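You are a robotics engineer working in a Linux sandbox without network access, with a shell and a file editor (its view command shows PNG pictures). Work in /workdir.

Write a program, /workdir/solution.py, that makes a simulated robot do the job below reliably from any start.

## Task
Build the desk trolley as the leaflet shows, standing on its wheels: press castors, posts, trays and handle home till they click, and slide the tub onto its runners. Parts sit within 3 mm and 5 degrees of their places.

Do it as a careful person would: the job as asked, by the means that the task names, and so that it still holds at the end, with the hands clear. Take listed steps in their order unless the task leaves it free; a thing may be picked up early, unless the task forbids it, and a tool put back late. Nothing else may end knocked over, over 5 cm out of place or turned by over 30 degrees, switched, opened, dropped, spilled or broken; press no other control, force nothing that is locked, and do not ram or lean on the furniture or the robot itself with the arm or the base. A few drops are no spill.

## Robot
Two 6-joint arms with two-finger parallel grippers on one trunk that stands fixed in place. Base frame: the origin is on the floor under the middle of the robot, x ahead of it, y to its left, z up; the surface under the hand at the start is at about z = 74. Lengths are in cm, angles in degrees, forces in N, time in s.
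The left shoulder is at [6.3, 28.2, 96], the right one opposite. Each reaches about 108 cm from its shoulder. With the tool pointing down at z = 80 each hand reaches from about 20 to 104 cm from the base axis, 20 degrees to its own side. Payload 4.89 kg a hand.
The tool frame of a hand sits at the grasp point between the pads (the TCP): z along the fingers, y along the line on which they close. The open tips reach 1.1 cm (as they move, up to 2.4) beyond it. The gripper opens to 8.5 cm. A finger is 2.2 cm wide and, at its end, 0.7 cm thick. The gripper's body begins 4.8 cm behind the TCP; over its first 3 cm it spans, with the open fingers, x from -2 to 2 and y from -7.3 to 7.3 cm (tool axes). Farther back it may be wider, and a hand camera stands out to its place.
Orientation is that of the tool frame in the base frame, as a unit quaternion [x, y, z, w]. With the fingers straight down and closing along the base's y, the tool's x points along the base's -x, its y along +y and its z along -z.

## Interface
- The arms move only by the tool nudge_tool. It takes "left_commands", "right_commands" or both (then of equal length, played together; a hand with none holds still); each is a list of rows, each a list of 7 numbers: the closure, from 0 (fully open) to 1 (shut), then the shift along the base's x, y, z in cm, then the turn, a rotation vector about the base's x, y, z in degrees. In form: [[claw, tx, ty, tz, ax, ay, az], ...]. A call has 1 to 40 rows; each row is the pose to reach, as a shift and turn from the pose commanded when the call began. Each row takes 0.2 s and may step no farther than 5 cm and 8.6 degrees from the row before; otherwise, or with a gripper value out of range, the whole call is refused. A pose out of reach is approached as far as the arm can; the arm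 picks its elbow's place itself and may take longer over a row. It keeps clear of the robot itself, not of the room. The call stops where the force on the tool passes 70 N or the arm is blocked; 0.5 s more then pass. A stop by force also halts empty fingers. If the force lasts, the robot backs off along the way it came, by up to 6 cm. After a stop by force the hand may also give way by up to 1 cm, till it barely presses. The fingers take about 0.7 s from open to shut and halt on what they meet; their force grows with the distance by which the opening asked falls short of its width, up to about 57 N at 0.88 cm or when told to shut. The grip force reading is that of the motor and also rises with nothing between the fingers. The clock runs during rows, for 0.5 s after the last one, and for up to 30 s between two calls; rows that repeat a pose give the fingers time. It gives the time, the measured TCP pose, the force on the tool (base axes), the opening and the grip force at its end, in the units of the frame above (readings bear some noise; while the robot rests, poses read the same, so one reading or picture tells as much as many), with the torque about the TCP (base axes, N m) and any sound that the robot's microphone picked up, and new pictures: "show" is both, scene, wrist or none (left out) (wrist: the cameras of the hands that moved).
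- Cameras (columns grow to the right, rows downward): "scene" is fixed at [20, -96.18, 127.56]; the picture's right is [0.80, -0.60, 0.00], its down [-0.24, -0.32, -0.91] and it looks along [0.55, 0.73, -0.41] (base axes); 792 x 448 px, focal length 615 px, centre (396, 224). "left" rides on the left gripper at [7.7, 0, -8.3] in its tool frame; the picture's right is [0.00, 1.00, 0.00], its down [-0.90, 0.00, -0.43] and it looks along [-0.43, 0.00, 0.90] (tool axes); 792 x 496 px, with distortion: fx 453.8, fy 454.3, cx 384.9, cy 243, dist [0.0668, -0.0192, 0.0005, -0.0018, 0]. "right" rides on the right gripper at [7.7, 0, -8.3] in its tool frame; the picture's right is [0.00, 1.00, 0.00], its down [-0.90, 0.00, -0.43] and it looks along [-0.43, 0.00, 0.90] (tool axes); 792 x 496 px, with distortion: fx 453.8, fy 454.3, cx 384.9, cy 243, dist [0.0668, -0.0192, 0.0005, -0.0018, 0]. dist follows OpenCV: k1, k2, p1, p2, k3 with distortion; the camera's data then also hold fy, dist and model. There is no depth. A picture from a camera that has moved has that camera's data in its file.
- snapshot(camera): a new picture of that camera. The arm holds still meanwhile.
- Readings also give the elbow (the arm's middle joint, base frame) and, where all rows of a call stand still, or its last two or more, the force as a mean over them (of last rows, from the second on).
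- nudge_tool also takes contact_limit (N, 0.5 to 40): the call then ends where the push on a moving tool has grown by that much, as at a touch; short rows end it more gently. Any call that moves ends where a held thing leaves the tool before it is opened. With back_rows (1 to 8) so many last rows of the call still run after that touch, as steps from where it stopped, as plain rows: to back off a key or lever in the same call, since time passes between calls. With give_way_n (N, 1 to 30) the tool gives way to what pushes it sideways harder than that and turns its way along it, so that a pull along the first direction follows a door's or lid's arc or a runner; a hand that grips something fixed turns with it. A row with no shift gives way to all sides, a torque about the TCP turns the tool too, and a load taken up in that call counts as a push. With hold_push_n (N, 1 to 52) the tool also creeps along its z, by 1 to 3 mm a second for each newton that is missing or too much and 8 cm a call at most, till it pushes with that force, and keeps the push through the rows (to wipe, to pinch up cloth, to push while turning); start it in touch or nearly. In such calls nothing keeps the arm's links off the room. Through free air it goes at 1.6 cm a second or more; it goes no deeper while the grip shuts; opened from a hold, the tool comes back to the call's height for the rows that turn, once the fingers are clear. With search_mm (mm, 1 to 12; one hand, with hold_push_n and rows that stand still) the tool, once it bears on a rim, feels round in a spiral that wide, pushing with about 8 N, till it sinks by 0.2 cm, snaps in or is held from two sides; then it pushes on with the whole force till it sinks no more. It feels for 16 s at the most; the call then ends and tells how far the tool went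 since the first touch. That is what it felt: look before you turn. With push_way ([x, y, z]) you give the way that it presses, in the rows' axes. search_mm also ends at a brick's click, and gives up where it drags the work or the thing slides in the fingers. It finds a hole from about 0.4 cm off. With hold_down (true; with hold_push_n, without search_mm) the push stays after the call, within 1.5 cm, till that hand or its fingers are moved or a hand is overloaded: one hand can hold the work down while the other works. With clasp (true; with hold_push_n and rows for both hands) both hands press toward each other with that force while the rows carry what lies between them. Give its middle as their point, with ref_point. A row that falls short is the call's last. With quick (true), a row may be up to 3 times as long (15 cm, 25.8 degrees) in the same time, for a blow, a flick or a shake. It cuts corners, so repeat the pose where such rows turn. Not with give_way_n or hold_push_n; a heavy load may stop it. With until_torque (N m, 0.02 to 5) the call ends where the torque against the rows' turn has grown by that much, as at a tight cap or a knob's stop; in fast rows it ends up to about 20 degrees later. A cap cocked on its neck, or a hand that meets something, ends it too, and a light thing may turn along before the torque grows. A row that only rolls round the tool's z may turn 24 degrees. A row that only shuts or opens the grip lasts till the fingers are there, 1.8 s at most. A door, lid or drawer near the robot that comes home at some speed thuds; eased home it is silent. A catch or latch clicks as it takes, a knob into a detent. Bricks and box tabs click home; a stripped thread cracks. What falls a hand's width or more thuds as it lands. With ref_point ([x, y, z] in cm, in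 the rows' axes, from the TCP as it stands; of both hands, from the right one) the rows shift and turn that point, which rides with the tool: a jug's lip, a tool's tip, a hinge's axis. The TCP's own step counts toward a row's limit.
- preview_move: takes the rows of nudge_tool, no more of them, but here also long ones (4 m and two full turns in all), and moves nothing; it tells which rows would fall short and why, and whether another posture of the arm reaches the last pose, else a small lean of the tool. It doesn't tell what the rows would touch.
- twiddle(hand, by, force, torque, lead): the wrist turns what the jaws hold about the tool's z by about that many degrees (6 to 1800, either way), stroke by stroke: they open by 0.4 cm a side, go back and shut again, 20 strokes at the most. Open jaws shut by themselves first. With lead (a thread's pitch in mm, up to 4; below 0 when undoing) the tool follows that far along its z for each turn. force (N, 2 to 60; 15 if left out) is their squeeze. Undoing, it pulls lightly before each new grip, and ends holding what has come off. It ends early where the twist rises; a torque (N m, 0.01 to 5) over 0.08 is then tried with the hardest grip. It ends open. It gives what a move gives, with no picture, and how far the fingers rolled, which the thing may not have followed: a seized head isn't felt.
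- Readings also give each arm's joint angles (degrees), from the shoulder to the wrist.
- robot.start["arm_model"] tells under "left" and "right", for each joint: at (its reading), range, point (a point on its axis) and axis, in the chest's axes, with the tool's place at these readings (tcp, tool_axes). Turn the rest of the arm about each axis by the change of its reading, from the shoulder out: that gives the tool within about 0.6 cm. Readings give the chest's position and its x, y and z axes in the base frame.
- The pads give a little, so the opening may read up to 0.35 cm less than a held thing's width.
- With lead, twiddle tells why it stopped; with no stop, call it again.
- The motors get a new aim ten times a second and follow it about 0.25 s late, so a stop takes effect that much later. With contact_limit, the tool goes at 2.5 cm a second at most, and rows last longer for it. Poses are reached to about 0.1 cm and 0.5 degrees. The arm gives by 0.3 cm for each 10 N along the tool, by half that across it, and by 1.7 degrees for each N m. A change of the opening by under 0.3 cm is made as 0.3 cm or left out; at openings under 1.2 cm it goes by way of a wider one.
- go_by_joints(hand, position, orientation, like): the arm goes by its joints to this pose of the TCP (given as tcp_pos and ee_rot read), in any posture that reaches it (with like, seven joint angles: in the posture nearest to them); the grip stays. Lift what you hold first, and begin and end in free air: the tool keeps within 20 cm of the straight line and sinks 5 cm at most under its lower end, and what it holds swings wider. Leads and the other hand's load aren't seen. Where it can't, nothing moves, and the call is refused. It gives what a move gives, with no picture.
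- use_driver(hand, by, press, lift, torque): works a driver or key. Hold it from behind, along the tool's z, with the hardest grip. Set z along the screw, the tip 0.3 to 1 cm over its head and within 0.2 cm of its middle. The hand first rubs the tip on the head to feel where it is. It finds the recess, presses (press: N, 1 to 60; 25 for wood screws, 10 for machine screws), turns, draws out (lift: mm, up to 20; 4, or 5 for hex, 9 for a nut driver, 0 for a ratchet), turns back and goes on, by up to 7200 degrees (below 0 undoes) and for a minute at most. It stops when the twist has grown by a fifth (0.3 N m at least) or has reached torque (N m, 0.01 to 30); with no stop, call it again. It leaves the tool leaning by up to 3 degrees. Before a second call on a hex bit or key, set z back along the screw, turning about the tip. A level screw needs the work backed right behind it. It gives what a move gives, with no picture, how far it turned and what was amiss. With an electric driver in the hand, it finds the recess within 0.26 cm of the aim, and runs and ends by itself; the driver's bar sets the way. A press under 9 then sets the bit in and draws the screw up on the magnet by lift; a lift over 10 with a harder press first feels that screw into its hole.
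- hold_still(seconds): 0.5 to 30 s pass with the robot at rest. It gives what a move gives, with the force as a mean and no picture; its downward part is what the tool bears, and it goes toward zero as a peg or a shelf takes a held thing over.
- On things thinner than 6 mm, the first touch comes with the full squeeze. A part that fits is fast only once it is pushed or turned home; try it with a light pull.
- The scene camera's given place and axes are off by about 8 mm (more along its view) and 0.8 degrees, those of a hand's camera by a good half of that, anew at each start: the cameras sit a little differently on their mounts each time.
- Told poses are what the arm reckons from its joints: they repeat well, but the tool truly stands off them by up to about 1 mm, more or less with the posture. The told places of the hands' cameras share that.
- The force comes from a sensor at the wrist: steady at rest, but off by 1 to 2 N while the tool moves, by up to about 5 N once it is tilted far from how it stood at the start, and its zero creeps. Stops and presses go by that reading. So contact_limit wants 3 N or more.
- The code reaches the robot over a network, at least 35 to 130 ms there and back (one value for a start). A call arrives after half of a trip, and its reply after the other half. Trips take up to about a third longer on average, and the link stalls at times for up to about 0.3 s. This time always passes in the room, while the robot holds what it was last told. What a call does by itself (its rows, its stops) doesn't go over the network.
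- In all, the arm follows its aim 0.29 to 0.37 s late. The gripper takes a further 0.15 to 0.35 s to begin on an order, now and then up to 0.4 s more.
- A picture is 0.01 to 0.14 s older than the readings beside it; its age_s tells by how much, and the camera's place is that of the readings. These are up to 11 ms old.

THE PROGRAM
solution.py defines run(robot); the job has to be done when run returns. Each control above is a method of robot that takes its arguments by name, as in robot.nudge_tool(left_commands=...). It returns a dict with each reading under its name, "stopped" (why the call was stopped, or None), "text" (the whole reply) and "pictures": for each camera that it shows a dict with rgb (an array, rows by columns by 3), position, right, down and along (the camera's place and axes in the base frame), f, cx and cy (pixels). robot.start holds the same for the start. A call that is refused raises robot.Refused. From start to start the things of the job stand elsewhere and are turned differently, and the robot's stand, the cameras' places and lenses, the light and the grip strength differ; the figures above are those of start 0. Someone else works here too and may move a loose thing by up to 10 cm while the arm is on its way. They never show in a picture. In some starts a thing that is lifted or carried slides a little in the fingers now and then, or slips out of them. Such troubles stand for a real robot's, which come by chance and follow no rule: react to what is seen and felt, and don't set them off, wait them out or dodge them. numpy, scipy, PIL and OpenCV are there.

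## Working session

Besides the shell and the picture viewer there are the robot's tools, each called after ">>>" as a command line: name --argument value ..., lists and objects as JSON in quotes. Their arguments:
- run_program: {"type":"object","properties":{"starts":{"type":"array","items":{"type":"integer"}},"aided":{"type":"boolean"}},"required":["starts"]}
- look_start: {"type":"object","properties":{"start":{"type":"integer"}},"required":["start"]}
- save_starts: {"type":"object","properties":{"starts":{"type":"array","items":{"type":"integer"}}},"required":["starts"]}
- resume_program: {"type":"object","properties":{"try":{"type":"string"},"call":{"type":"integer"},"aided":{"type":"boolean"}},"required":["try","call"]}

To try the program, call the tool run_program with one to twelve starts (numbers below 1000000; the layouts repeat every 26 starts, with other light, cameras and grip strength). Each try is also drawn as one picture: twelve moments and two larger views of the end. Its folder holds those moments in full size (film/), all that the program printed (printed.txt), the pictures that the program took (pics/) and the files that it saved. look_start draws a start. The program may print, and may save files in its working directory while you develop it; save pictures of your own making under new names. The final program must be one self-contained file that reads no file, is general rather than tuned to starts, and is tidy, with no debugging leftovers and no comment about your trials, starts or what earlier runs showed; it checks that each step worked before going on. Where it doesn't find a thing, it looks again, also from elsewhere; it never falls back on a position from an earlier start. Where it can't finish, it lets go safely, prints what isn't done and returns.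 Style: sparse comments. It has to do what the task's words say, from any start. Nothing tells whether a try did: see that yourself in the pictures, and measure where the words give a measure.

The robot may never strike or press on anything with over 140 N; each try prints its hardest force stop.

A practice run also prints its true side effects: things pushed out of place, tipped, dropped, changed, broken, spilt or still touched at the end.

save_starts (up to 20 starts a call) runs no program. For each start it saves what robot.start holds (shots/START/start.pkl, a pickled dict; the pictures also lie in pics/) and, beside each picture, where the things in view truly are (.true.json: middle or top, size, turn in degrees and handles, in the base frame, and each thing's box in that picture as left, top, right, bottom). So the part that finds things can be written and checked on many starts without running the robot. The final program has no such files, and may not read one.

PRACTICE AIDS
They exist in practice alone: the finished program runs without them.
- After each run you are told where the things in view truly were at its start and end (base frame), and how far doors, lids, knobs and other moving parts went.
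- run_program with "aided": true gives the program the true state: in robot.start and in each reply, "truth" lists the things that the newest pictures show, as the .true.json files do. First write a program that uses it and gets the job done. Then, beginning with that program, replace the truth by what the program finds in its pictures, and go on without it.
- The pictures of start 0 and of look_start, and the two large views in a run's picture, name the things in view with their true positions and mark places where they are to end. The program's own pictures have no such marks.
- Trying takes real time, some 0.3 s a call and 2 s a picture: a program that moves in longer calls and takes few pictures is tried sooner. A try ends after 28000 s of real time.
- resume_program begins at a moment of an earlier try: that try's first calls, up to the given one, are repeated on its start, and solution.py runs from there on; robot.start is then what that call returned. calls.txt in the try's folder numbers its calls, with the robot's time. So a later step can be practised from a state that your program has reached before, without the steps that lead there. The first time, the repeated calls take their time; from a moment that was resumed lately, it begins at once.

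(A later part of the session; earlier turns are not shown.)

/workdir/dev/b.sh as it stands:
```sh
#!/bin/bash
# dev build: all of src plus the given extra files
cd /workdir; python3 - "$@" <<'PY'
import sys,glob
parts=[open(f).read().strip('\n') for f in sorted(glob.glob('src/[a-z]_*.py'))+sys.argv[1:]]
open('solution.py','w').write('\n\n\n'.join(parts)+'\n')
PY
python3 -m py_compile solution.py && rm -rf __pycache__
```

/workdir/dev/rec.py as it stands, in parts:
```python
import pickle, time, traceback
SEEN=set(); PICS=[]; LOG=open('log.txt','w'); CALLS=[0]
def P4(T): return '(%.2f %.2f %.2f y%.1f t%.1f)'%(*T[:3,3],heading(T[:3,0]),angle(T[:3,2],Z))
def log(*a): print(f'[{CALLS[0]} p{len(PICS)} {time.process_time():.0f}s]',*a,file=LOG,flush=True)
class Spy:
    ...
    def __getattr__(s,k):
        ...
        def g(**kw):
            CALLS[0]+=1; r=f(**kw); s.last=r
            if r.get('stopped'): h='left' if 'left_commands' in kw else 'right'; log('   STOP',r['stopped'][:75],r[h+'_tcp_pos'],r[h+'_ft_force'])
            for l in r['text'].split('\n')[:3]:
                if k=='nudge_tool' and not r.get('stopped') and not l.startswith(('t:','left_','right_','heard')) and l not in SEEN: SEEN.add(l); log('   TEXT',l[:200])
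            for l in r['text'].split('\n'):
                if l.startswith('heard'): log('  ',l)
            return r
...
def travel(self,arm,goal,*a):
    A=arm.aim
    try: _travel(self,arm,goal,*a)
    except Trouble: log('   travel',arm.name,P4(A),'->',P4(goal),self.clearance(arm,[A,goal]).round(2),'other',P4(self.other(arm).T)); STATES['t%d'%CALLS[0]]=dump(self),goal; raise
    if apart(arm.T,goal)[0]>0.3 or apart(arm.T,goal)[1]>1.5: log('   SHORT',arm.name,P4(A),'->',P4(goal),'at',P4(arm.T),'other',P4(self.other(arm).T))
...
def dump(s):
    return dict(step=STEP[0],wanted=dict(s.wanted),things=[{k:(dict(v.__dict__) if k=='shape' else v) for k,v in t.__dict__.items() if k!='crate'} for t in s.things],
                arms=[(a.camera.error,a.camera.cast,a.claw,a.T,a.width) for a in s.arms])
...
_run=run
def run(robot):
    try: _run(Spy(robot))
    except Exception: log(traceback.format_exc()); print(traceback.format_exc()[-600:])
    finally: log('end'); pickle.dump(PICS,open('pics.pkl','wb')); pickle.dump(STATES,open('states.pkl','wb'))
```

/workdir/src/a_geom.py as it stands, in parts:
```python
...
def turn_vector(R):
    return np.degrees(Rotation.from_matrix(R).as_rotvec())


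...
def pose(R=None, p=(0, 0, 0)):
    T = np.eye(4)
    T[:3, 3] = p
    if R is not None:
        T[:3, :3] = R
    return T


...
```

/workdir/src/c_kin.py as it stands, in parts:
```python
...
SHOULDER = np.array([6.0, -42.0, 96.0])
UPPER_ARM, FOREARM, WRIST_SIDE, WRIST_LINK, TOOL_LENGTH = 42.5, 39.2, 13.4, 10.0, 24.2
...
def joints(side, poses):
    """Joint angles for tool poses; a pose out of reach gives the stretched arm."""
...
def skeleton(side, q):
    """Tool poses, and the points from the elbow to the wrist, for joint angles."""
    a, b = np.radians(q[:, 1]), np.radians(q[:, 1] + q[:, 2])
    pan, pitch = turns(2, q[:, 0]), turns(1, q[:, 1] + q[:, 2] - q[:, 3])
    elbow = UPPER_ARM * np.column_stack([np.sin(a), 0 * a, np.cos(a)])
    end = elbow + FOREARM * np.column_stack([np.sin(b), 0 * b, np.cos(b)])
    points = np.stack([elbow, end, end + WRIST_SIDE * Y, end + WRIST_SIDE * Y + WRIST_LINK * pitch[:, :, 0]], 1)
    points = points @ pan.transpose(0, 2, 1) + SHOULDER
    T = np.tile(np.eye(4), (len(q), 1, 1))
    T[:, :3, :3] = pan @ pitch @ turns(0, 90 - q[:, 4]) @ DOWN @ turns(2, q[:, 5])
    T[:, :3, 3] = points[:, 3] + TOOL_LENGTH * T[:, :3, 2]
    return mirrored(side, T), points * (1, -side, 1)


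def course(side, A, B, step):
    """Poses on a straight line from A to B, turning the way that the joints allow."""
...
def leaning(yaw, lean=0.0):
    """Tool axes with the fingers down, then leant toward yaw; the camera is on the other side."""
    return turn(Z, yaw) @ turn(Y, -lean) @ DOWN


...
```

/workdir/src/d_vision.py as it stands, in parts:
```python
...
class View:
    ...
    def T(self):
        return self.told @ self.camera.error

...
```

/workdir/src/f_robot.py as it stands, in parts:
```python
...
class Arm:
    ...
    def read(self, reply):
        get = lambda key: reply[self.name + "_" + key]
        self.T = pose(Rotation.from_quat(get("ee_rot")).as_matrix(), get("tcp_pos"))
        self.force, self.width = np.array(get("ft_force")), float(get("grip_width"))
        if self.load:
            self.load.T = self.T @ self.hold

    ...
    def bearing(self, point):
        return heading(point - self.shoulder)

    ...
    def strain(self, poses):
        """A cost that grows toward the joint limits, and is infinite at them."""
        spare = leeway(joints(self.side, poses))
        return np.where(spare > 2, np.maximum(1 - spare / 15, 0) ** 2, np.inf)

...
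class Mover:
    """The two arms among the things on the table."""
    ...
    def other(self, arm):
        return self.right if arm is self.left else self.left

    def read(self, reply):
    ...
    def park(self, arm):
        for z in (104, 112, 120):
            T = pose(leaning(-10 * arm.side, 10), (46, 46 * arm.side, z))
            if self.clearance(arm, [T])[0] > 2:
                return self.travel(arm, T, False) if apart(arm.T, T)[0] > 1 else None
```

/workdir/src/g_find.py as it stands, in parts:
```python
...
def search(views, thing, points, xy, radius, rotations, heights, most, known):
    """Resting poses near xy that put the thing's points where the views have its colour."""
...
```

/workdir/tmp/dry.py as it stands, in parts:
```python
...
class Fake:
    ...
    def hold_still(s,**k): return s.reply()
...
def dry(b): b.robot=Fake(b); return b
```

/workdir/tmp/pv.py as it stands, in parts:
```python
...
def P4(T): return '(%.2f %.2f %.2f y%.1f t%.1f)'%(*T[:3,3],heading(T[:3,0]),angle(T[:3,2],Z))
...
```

```bash
cd /workdir; python3 - <<'E'
p='dev/rec.py'; s=open(p).read()
s=s.replace("CALLS[0]+=1; r=f(**kw); s.last=r","""if CALLS[0]>=MAXCALL: raise StopIteration
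            CALLS[0]+=1; r=f(**kw); s.last=r
            if VERBOSE and k!='snapshot': log(k,{a:(len(v),np.round(v[-1],1).tolist()) if 'comm' in a else v for a,v in kw.items()},r['text'][:VERBOSE].replace('\\n',' | '))""")
s=s.replace("SEEN=set();","MAXCALL=1e9; VERBOSE=0; SEEN=set();")
s=s.replace("    except Exception: log(traceback","    except StopIteration: pass\n    except Exception: log(traceback")
open(p,'w').write(s)
E
cat > dev/r.sh <<'E'
#!/bin/bash
# build for resume: r.sh RUN CALL ['python statements']
cd /workdir; echo "RESUME=('$(basename runs/$1*)',$2); $3" > /tmp/res.py; dev/b.sh dev/rec.py /tmp/res.py
E
python3 - <<'E'
p='/workdir/dev/rec.py'; s=open(p).read()
s=s.replace("    try: _run(Spy(robot))","    if 'left_tcp_pos' not in robot.start: robot.start=robot.hold_still(seconds=0.5)\n    try: _run(Spy(robot))")
open(p,'w').write(s)
E
dev/r.sh 034 129 'MAXCALL=133; VERBOSE=500'
```

```text
(no output)
```

>>> resume_program --try "034_start0" --call 129

```text
start 0: the program ran to its end; ended at 225 s after 4 calls; force stops 0; side effects: none; picture: runs/035_start0/film.png
truly, at the start (base frame, cm): desk trolley base middle [81.5, -11.5, 75.3], turned -90.0 degrees; small hanging tub middle [68.2, -46.8, 75.8], turned -91.0 degrees; small castor middle [65.5, -22.8, 74.7], turned -5.0 degrees; small castor middle [68.9, -17.8, 74.7], turned -5.0 degrees; small castor middle [84.4, -33.4, 74.7], turned 143.0 degrees; small castor middle [63.6, -16.3, 74.7], turned -46.0 degrees; short post middle [64.3, 33.3, 79.5], turned -92.0 degrees; short post middle [64.1, 28.3, 79.5], turned -92.0 degrees; short post middle [63.9, 23.3, 79.5], turned -92.0 degrees; short post middle [63.7, 18.3, 79.5], turned -92.0 degrees; desk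 trolley shelf middle [92.6, 27.0, 75.3], turned -26.0 degrees; desk trolley top middle [93.9, -50.8, 75.8], turned 162.0 degrees; small push handle middle [74.6, 7.1, 78.3], turned -94.0 degrees; short post middle [69.7, 33.1, 79.5], turned -92.0 degrees; short post middle [69.5, 28.1, 79.5], turned -92.0 degrees; short post middle [69.3, 23.1, 79.5], turned -92.0 degrees
truly, at the end (base frame, cm): desk trolley base middle [81.8, -11.3, 75.3], turned -90.0 degrees; small hanging tub middle [68.2, -46.8, 75.8], turned -91.0 degrees; small castor middle [65.5, -22.8, 74.7], turned -5.0 degrees; small castor middle [76.1, -20.5, 77.5], turned -142.0 degrees; small castor middle [63.6, -16.3, 74.7], turned -46.0 degrees; short post middle [64.3, 33.3, 79.5], turned -92.0 degrees; short post middle [64.1, 28.3, 79.5], turned -92.0 degrees; short post middle [63.9, 23.3, 79.5], turned -92.0 degrees; short post middle [63.7, 18.3, 79.5], turned -92.0 degrees; desk trolley shelf middle [92.6, 27.0, 75.3], turned -26.0 degrees; desk trolley top middle [93.9, -50.8, 75.8], turned 162.0 degrees; small push handle middle [74.6, 7.1, 78.3], turned -94.0 degrees; short post middle [69.7, 33.1, 79.5], turned -92.0 degrees; short post middle [69.5, 28.1, 79.5], turned -92.0 degrees; short post middle [69.3, 23.1, 79.5], turned -92.0 degrees; short post middle [69.1, 18.1, 79.5], turned -92.0 degrees
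there is no free way for the arm; looking again
```

```bash
cd /workdir; cat runs/035*/log.txt | cut -c1-700
```

```text
[129 p0 1s] == step 3
[129 p0 1s] mount_castor [9.2 5.7 0. ]
[130 p0 1s] nudge_tool {'left_commands': (18, [0.0, -19.1, 70.2, 15.6, -3.3, 45.1, -26.8])} t: 221.9 | left_tcp_pos: [62.58, -15.0, 90.43] | left_ee_rot: [-0.106, 0.909, 0.129, 0.381] | left_ft_force: [-0.5, 0.4, 1.3] | left_torque: [-0.1, 0.04, -0.08] | left_grip_width: 8.52 | left_gripper_force: 0.1 | left_joint angles: [47.8, 48.7, 0.0, 72.4, 138.8, 134.8, 53.7] | left_elbow: [26.89, 17.89, 124.0] | left hand out of reach, approached as far as the arm can: row 3 (row 3: the arm would meet the other arm; short by 3.4 cm and 4.0 degrees) | right_tcp_pos: [77.64, -18.84, 86.95] | right_ee_rot: [0.9, 0.372, 
[131 p0 1s] hold_still {'seconds': 0.5} t: 222.9 | left_tcp_pos: [62.57, -15.02, 90.42] | left_ee_rot: [-0.106, 0.909, 0.129, 0.381] | left_ft_force: [-0.1, 0.3, 1.5] | left_mean force: [-0.16, 0.39, 1.47] | left_torque: [-0.1, 0.1, -0.07] | left_grip_width: 8.52 | left_gripper_force: 0.0 | left_joint angles: [47.8, 48.8, 0.0, 72.3, 138.6, 134.8, 53.8] | left_elbow: [26.89, 17.8, 124.0] | right_tcp_pos: [77.64, -18.9, 86.96] | right_ee_rot: [0.901, 0.372, -0.208, 0.086] | right_ft_force: [1.1, 1.2, -0.9] | right_mean force: [1.13, 1.27, -0.68] | right_torque: [-
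[131 p0 1s]    SHORT left (65.10 -24.20 88.39 y-161.7 t125.3) -> (46.00 46.00 104.00 y170.0 t170.0) at (62.57 -15.02 90.42 y-172.2 t132.5) other (77.64 -18.90 86.96 y44.9 t154.0)
[131 p0 1s]    travel right (77.67 -18.83 86.95 y44.8 t154.0) -> (67.12 -17.52 84.46 y173.0 t169.6) [ 3.  -1.6] other (62.57 -15.02 90.42 y-172.2 t132.5)
[131 p0 1s] !! inspect there is no free way for the arm
[131 p0 1s] recover
[132 p0 2s] nudge_tool {'left_commands': (16, [0.0, -16.6, 61.0, 13.6, -10.9, 36.4, -23.3])} t: 223.8 | left_tcp_pos: [62.57, -15.02, 90.42] | left_ee_rot: [-0.106, 0.909, 0.129, 0.381] | left_ft_force: [-0.2, 0.5, 1.3] | left_torque: [-0.11, 0.06, -0.1] | left_grip_width: 8.52 | left_gripper_force: 0.1 | left_joint angles: [47.8, 48.8, 0.0, 72.3, 138.6, 134.8, 53.8] | left_elbow: [26.89, 17.8, 124.0] | left hand out of reach, approached as far as the arm can: row 1 (row 1: the arm would meet the other arm; short by 4.3 cm and 5.0 degrees) | right_tcp_pos: [77.64, -18.9, 86.96] | right_ee_rot: [0.901, 0.372,
[133 p0 2s] hold_still {'seconds': 0.5} t: 224.9 | left_tcp_pos: [62.57, -15.01, 90.42] | left_ee_rot: [-0.106, 0.909, 0.129, 0.381] | left_ft_force: [-0.2, 0.3, 1.2] | left_mean force: [-0.15, 0.38, 1.43] | left_torque: [-0.09, 0.06, -0.07] | left_grip_width: 8.52 | left_gripper_force: 0.0 | left_joint angles: [47.8, 48.8, 0.0, 72.3, 138.6, 134.8, 53.8] | left_elbow: [26.89, 17.8, 124.0] | right_tcp_pos: [77.64, -18.9, 86.96] | right_ee_rot: [0.901, 0.372, -0.208, 0.086] | right_ft_force: [1.1, 1.4, -0.5] | right_mean force: [1.15, 1.29, -0.74] | right_torque: 
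[133 p0 2s]    SHORT left (62.57 -15.02 90.42 y-172.2 t132.5) -> (46.00 46.00 104.00 y170.0 t170.0) at (62.57 -15.01 90.42 y-172.2 t132.5) other (77.64 -18.90 86.96 y44.9 t154.0)
[133 p0 2s] end
```

```bash
cd /workdir
cat > dev/s3.py <<'E'
import pickle,re
def run(robot):
    m=Mover(robot); m.things=[]; rng=np.random.default_rng(0); data=[]; n=0
    def rnd(arm,c,s):
        while 1:
            p=np.array(c)+rng.uniform(-1,1,3)*s; T=pose(leaning(arm.bearing(p)+rng.uniform(-100,100),rng.uniform(-20,75)),p)
            if arm.strain([T])[0]<0.5: return T
    for k in range(14):
        a=m.arms[k%2]; b=m.other(a)
        m.park(a); m.park(b); m.travel(a,rnd(a,(68,-8,112),(12,18,4)))
        for j in range(30):
            B=rnd(b,a.T[:3,3] if j%5 else (35,0,90),(22,22,14))
            path=course(b.side,b.aim,B,2.6)[:40]
            rows=[[0,*(T[:3,3]-b.aim[:3,3]),*turn_vector(T[:3,:3]@b.aim[:3,:3].T)] for T in path]
            if np.abs(np.diff(np.array(rows)[:,4:],axis=0)).max()>20: continue
            try: r=robot.preview_move(**{b.name+'_commands':np.array(rows).tolist()})
            except robot.Refused as e: continue
            data.append((b.side,path,a.T,r['text']))
            if n<2 and 'meet' in r['text']: print(r['text'][:500],list(r)); n+=1
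    pickle.dump(data,open('guard.pkl','wb'))
E
dev/b.sh dev/s3.py
```

```text
(no output)
```

>>> run_program --starts '[0]'

```text
start 0: the program ran to its end; ended at 135 s after 449 calls; force stops 0; side effects: none; picture: runs/036_start0/film.png
truly, at the start (base frame, cm): desk trolley base middle [81.5, -11.5, 75.3], turned -90.0 degrees; small hanging tub middle [68.2, -46.8, 75.8], turned -91.0 degrees; small castor middle [65.5, -22.8, 74.7], turned -5.0 degrees; small castor middle [68.9, -17.8, 74.7], turned -5.0 degrees; small castor middle [84.4, -33.4, 74.7], turned 143.0 degrees; small castor middle [63.6, -16.3, 74.7], turned -46.0 degrees; short post middle [64.3, 33.3, 79.5], turned -92.0 degrees; short post middle [64.1, 28.3, 79.5], turned -92.0 degrees; short post middle [63.9, 23.3, 79.5], turned -92.0 degrees; short post middle [63.7, 18.3, 79.5], turned -92.0 degrees; desk trolley shelf middle [92.6, 27.0, 75.3], turned -26.0 degrees; desk trolley top middle [93.9, -50.8, 75.8], turned 162.0 degrees; small push handle middle [74.6, 7.1, 78.3], turned -94.0 degrees; short post middle [69.7, 33.1, 79.5], turned -92.0 degrees; short post middle [69.5, 28.1, 79.5], turned -92.0 degrees; short post middle [69.3, 23.1, 79.5], turned -92.0 degrees
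truly, at the end (base frame, cm): desk trolley base middle [81.5, -11.5, 75.3], turned -90.0 degrees; small hanging tub middle [68.2, -46.8, 75.8], turned -91.0 degrees; small castor middle [65.5, -22.8, 74.7], turned -5.0 degrees; small castor middle [68.9, -17.8, 74.7], turned -5.0 degrees; small castor middle [84.4, -33.4, 74.7], turned 143.0 degrees; small castor middle [63.6, -16.3, 74.7], turned -46.0 degrees; short post middle [64.3, 33.3, 79.5], turned -92.0 degrees; short post middle [64.1, 28.3, 79.5], turned -92.0 degrees; short post middle [63.9, 23.3, 79.5], turned -92.0 degrees; short post middle [63.7, 18.3, 79.5], turned -92.0 degrees; desk trolley shelf middle [92.6, 27.0, 75.3], turned -26.0 degrees; desk trolley top middle [93.9, -50.8, 75.8], turned 162.0 degrees; small push handle middle [74.6, 7.1, 78.3], turned -94.0 degrees; short post middle [69.7, 33.1, 79.5], turned -92.0 degrees; short post middle [69.5, 28.1, 79.5], turned -92.0 degrees; short post middle [69.3, 23.1, 79.5], turned -92.0 degrees
right hand would fall short: row 17, 18, 19, 20, 21, 22, 23, 24 (row 17: the arm would meet the other arm; short by 0.7 cm and 0.0 degrees; no clear posture reaches the last pose from here) ['stopped', 'text', 'right hand would fall short', 'pictures']
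right hand would fall short: row 18, 19, 20, 21, 22, 23, 24, 25 (row 18: the arm would meet the other arm; short by 1.2 cm and 1.0 degrees; no clear posture reaches the last pose from here) ['stopped', 'text', 'right hand would fall short', 'pictures']
```

```bash
cd /workdir; cat > tmp/t9.py <<'E'
from pv import *
import re,collections
D=pickle.load(open('/workdir/runs/036_start0/guard.pkl','rb'))
def chain(side,T):
    q=joints(side,[T]); P=skeleton(side,q)[1][0]; sh=SHOULDER*(1,-side,1)
    return np.array([sh,*P,T[:3,3]-14*T[:3,2],T[:3,3]-5*T[:3,2],T[:3,3]]),q[0]
def dists(A,B):
    t=np.linspace(0,1,15)[:,None]; a=[p+(q-p)*t for p,q in zip(A,A[1:])]; b=[p+(q-p)*t for p,q in zip(B,B[1:])]
    return np.array([[np.linalg.norm(u[:,None]-v,axis=2).min() for v in b] for u in a])
print(collections.Counter(m for *_,t in D for m in re.findall(r'row \d+: ([^;]*);',t)))
free=[];hit=[]
for side,path,To,t in D:
    m=re.search(r'row (\d+): ([^;]*); short by ([\d.]+)',t); k=int(m[1])-1 if m else len(path)
    O=chain(-side,To)[0]
    free+=[dists(chain(side,T)[0],O) for T in path[max(k-3,0):k]]
    if m and 'other arm' in m[2]: hit.append((dists(chain(side,path[k])[0],O),float(m[3])))
    elif m and 'meet' in m[2]: c,q=chain(side,path[k]); print(m[2],side,P4(path[k]),q.round(),c[4].round())
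F=np.min(free,0); F=np.minimum(F,F.T); print('segments: upper, fore, side, link, wrist, body, fingers'); print(F.round(1),len(hit))
for d,s in hit:
    i,j=np.unravel_index((d-F).argmin(),d.shape); print((min(i,j),max(i,j)).__str__().replace('np.int64',''),round(d[i,j],1),round((d-F).min(),1),end=' | ')
E
cd tmp; python3 t9.py | cut -c1-3000
```

```text
Counter({'the arm would meet the other arm': 136, "the arm would meet the robot's body": 6})
the arm would meet the robot's body -1 (16.27 -9.42 80.44 y-79.7 t173.7) [ 45.   1. 151. 156.  85. -55.] [ 17. -12. 104.]
the arm would meet the robot's body 1 (53.36 -1.84 104.24 y-176.1 t121.3) [ 49.  25.  93. 125. 148.  64.] [ 37. -14. 117.]
the arm would meet the robot's body 1 (15.67 -13.84 99.49 y129.9 t108.9) [ 82.  27. 129. 222. 128.  12.] [ -2.   1. 107.]
the arm would meet the robot's body 1 (53.42 9.77 109.46 y-174.8 t119.8) [ 41.  12. 108. 140. 148.  50.] [ 37.  -3. 121.]
the arm would meet the robot's body -1 (47.11 -8.63 101.61 y156.8 t115.0) [ 47.  17. 124. 178. 148.  49.] [ 27.   0. 112.]
the arm would meet the robot's body -1 (39.04 -28.62 87.14 y-169.8 t137.4) [ 16.  11. 160. 207. 114.   5.] [ 24. -23. 105.]
segments: upper, fore, side, link, wrist, body, fingers
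[[43.9 31.6 19.9 19.  19.1 23.9 23.1]
 [31.6 22.2 11.2  9.3  9.3 13.7 14.7]
 [19.9 11.2 11.2  8.4  7.8  7.9  9.8]
 [19.   9.3  8.4  8.1  7.8  6.8  6.8]
 [19.1  9.3  7.8  7.8  4.9  3.5  3. ]
 [23.9 13.7  7.9  6.8  3.5  0.7  0.2]
 [23.1 14.7  9.8  6.8  3.   0.2  0.2]] 136
((2), (6)) 12.2 2.4 | ((3), (4)) 8.3 0.5 | ((3), (4)) 8.1 0.2 | ((3), (4)) 9.2 1.4 | ((3), (4)) 8.4 0.6 | ((2), (6)) 10.9 1.1 | ((4), (5)) 7.0 3.5 | ((4), (6)) 3.0 0.0 | ((2), (3)) 11.7 3.2 | ((2), (3)) 9.3 0.9 | ((2), (6)) 8.6 -1.2 | ((1), (6)) 19.4 4.6 | ((0), (5)) 26.0 2.1 | ((4), (5)) 4.5 1.0 | ((2), (6)) 11.8 2.0 | ((4), (5)) 2.6 -0.9 | ((4), (5)) 3.6 0.1 | ((4), (5)) 3.4 -0.1 | ((2), (3)) 7.1 -1.4 | ((4), (5)) 6.3 2.8 | ((3), (4)) 12.6 4.8 | ((2), (5)) 7.6 -0.3 | ((3), (4)) 11.8 4.0 | ((1), (1)) 22.9 0.6 | ((2), (4)) 7.1 -0.8 | ((3), (3)) 6.0 -2.1 | ((3), (3)) 7.8 -0.4 | ((4), (5)) 6.4 2.9 | ((3), (4)) 10.3 2.5 | ((3), (3)) 6.3 -1.8 | ((1), (3)) 7.1 -2.2 | ((3), (4)) 7.4 -0.4 | ((4), (4)) 4.7 -0.2 | ((2), (6)) 7.6 -2.1 | ((2), (6)) 9.6 -0.2 | ((0), (5)) 29.4 5.4 | ((2), (5)) 9.7 1.8 | ((2), (3)) 6.7 -1.8 | ((2), (6)) 11.0 1.2 | ((2), (5)) 7.7 -0.2 | ((2), (4)) 9.2 1.4 | ((2), (5)) 8.8 0.9 | ((3), (4)) 7.4 -0.4 | ((3), (4)) 7.8 -0.0 | ((2), (4)) 7.3 -0.5 | ((2), (6)) 11.0 1.3 | ((2), (3)) 7.4 -1.1 | ((4), (5)) 3.5 -0.0 | ((2), (6)) 11.8 2.0 | ((3), (4)) 6.8 -1.1 | ((2), (3)) 7.7 -0.8 | ((3), (4)) 7.1 -0.7 | ((3), (6)) 9.9 3.1 | ((2), (3)) 9.3 0.8 | ((3), (4)) 8.2 0.4 | ((1), (6)) 13.6 -1.2 | ((4), (5)) 4.2 0.7 | ((3), (4)) 7.7 -0.1 | ((3), (5)) 10.3 3.5 | ((2), (3)) 9.8 1.4 | ((4), (5)) 4.6 1.1 | ((3), (3)) 8.3 0.1 | ((2), (6)) 10.2 0.5 | ((2), (3)) 6.6 -1.8 | ((3), (5)) 11.7 4.9 | ((0), (5)) 22.0 -2.0 | ((1), (1)) 21.0 -1.2 | ((3), (4)) 8.4 0.6 | ((3), (4)) 9.0 1.2 | ((3), (3)) 7.4 -0.7 | ((3), (4))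 8.1 0.3 | ((3), (3)) 8.4 0.3 | ((3), (3)) 9.1 1.0 | ((3), (3)) 9.0 0.8 | ((3), (4)) 9.3 1.4 | ((3), (3)) 8.2 0.1 | ((3), (3)) 8.8 0.7 | ((3), (4)) 7.0 -0.8 | ((3), (4)) 7.5 -0.4 | ((3), (3)) 9.3 1.2 | ((3), (4)) 9.6 1.8 | ((3), (4)) 7.9 0.1 | ((3), (3)) 7.4 -0.7 | ((3), (4)) 8.4 0.5 | ((2), (3)) 7.7 -0.7 | ((2), (3)) 11.1 2.6 | ((3), (3)) 8.3 0.2 | ((3), (3)) 8.3 0.2 | ((2), (5)) 10.1 2.2 | ((3), (3)) 7.3 -0.8 | ((3), (4)) 7.8 -0.0 | ((3), (4)) 9.5 1.7 | ((3), (4)) 10.5 2.7 | ((2), (5)) 8.4 0.5 | ((2), (3)) 6.5 -1.9 | ((3), (3)) 6.5 -1.6 | ((3), (4)) 5.7 -2.1 | ((0), (5)) 25.8 1.8 | ((2), (3)) 10.7 2.3 | ((3), (4)) 9.6 1.8 | ((3), (3)) 8.8 0.7 | ((3), (4)) 7.2 -0.6 | ((3), (4)) 6.9 -1.0 | ((3), (4)) 7.9 0.1 | ((2), (6)) 10.4 0.6 | ((3), (4)) 7.9 0.1 | ((1), (6)) 13.9 -0.9 | ((2), (3)) 8.4 -0.0 | ((3), (3)) 7.0 -1.1 | ((1), (5)) 15.1 1.4 | ((3), (4)) 11.0 3.2 | ((2), (3)) 10.2 1.8 | ((3), (4)) 10.7 2.9 | ((3), (4)) 6.4 -1.4 | ((3), (3)) 6.9 -1.3 | ((2), (5)) 8.7 0.9 | ((3), (3)) 7.8 -0.3 | ((2), (6)) 10.4 0.6 | ((2), (5)) 5.9 -2.0 | ((3), (4)) 9.9 2.1 | ((3), (4)) 10.3 2.5 | ((4), (4)) 5.4 0.6 | ((4), (5)) 4.0 0.5 | ((3), (4)) 9.7 1.9 | ((2), (5)) 9.3 1.4 | ((2), (6)) 10.9 1.1 | ((3), (3)) 9.9 1.8 | ((3), (6)) 7.4 0.7 | ((3), (4)) 8.4 0.6 | ((4), (5)) 2.6 -0.9 | ((4), (5)) 3.6 0.1 | ((4), (6)) 7.3 4.3 | ((2), (6)) 8.8 -0.9 | ((4), (5)) 2.0 -1.5 | ((2), (6)) 7.9 -1.9 | ((4), (5)) 2.2 -1.3 | 
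```

```bash
cd /workdir; python3 - <<'E'
p='src/c_kin.py'; s=open(p).read()
s=s.replace('''"""Tool poses, and the points from the elbow to the wrist, for joint angles."""''','''"""Tool poses, and the corners of the arm from the shoulder to the wrist, for joint angles."""''')
s=s.replace('''    points = np.stack([elbow, end, end + WRIST_SIDE * Y, end + WRIST_SIDE * Y + WRIST_LINK * pitch[:, :, 0]], 1)
''','''    side_step = WRIST_SIDE * Y
    points = np.stack([0 * elbow + side_step, elbow + side_step, elbow, end, end + side_step,
                       end + side_step + WRIST_LINK * pitch[:, :, 0]], 1)
''')
s=s.replace("T[:, :3, 3] = points[:, 3] +","T[:, :3, 3] = points[:, -1] +")
open(p,'w').write(s)
p='tmp/t9.py'; s=open(p).read()
s=s.replace("np.array([sh,*P,","np.array([*P,")
s=s[:s.index("for d,s in hit:")].replace("upper, fore","upper, elbow, fore")+'''
from scipy.optimize import minimize
H=np.array([d for d,_ in hit]); Fr=np.array(free)
def f(r):
    S=r[:,None]+r; h=(H-S).min((1,2)); fr=(Fr-S).min((1,2)); return (np.maximum(h,0)**2).sum()*3+(np.maximum(-fr,0)**2).sum()
r=minimize(f,[6,6,5,6,5,4,2,1],method='Nelder-Mead',options=dict(maxiter=4000)).x; print(r.round(1),f(r))
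for r in (r,np.array([6.5,6.5,5,6,5,4.5,3.5,1])):
  S=r[:,None]+r; h=(H-S).min((1,2)); print(np.sort(h)[::-1][:14].round(1),np.sort((Fr-S).min((1,2)))[[0,5,20,50]].round(1))
  print([np.unravel_index((H[k]-S).argmin(),S.shape) for k in np.argsort(-h)[:10]].__str__().replace('np.int64',''))
'''
s=s.replace("""    elif m and 'meet' in m[2]: c,q=chain(side,path[k]); print(m[2],side,P4(path[k]),q.round(),c[4].round())\n""","")
open(p,'w').write(s)
E
cd tmp; python3 t9.py | cut -c1-3000
```

```text
Counter({'the arm would meet the other arm': 136, "the arm would meet the robot's body": 6})
segments: upper, elbow, fore, side, link, wrist, body, fingers
[[24.7 24.7 26.7 13.8 12.5 12.5 15.7 14.3]
 [24.7 24.7 27.  17.  15.2 15.2 17.8 23. ]
 [26.7 27.  22.2 11.2  9.3  9.3 13.7 14.7]
 [13.8 17.  11.2 11.2  8.4  7.8  7.9  9.8]
 [12.5 15.2  9.3  8.4  8.1  7.8  6.8  6.8]
 [12.5 15.2  9.3  7.8  7.8  4.9  3.5  3. ]
 [15.7 17.8 13.7  7.9  6.8  3.5  0.7  0.2]
 [14.3 23.  14.7  9.8  6.8  3.   0.2  0.2]] 136
[8.9 5.7 6.7 5.7 5.4 4.4 2.1 0.2] 446.8022351188765
[3.1 2.9 2.8 2.7 2.7 2.5 2.2 2.2 1.9 1.5 1.5 1.4 1.3 1.3] [-3.8 -2.6 -2.  -1.1]
[((5), (6)), ((4), (5)), ((4), (6)), ((7), (5)), ((6), (4)), ((4), (3)), ((6), (4)), ((5), (6)), ((4), (5)), ((4), (2))]
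[3.5 3.  3.  2.9 2.5 1.8 1.8 1.6 1.5 1.5 1.3 1.2 1.2 1.2] [-6.3 -4.9 -3.  -1.7]
[((4), (0)), ((5), (6)), ((4), (0)), ((3), (3)), ((4), (3)), ((7), (5)), ((4), (6)), ((5), (4)), ((5), (6)), ((5), (6))]
```

```bash
cd /workdir && ls && wc -l src/* dev/*.py | tail -50
```

```text
dev
pics
runs
shots
solution.py
src
start0
tmp
   106 src/a_geom.py
   136 src/b_shape.py
    90 src/c_kin.py
   234 src/d_vision.py
   149 src/e_parts.py
   249 src/f_robot.py
   284 src/g_find.py
   203 src/h_look.py
   253 src/i_grasp.py
   336 src/j_job.py
    41 dev/e1.py
    19 dev/e10.py
     9 dev/e11.py
     9 dev/e11b.py
    35 dev/e12.py
    10 dev/e13.py
    20 dev/e14.py
    26 dev/e15.py
    18 dev/e16.py
    17 dev/e17.py
    28 dev/e18.py
    35 dev/e19.py
    28 dev/e2.py
    26 dev/e3.py
    34 dev/e4.py
     9 dev/e5.py
    33 dev/e6.py
    20 dev/e7.py
    20 dev/e8.py
    12 dev/e9.py
    97 dev/rec.py
    15 dev/s1.py
     4 dev/s2.py
    20 dev/s3.py
    94 dev/xlib.py
    88 dev/xm.py
  2807 total
```

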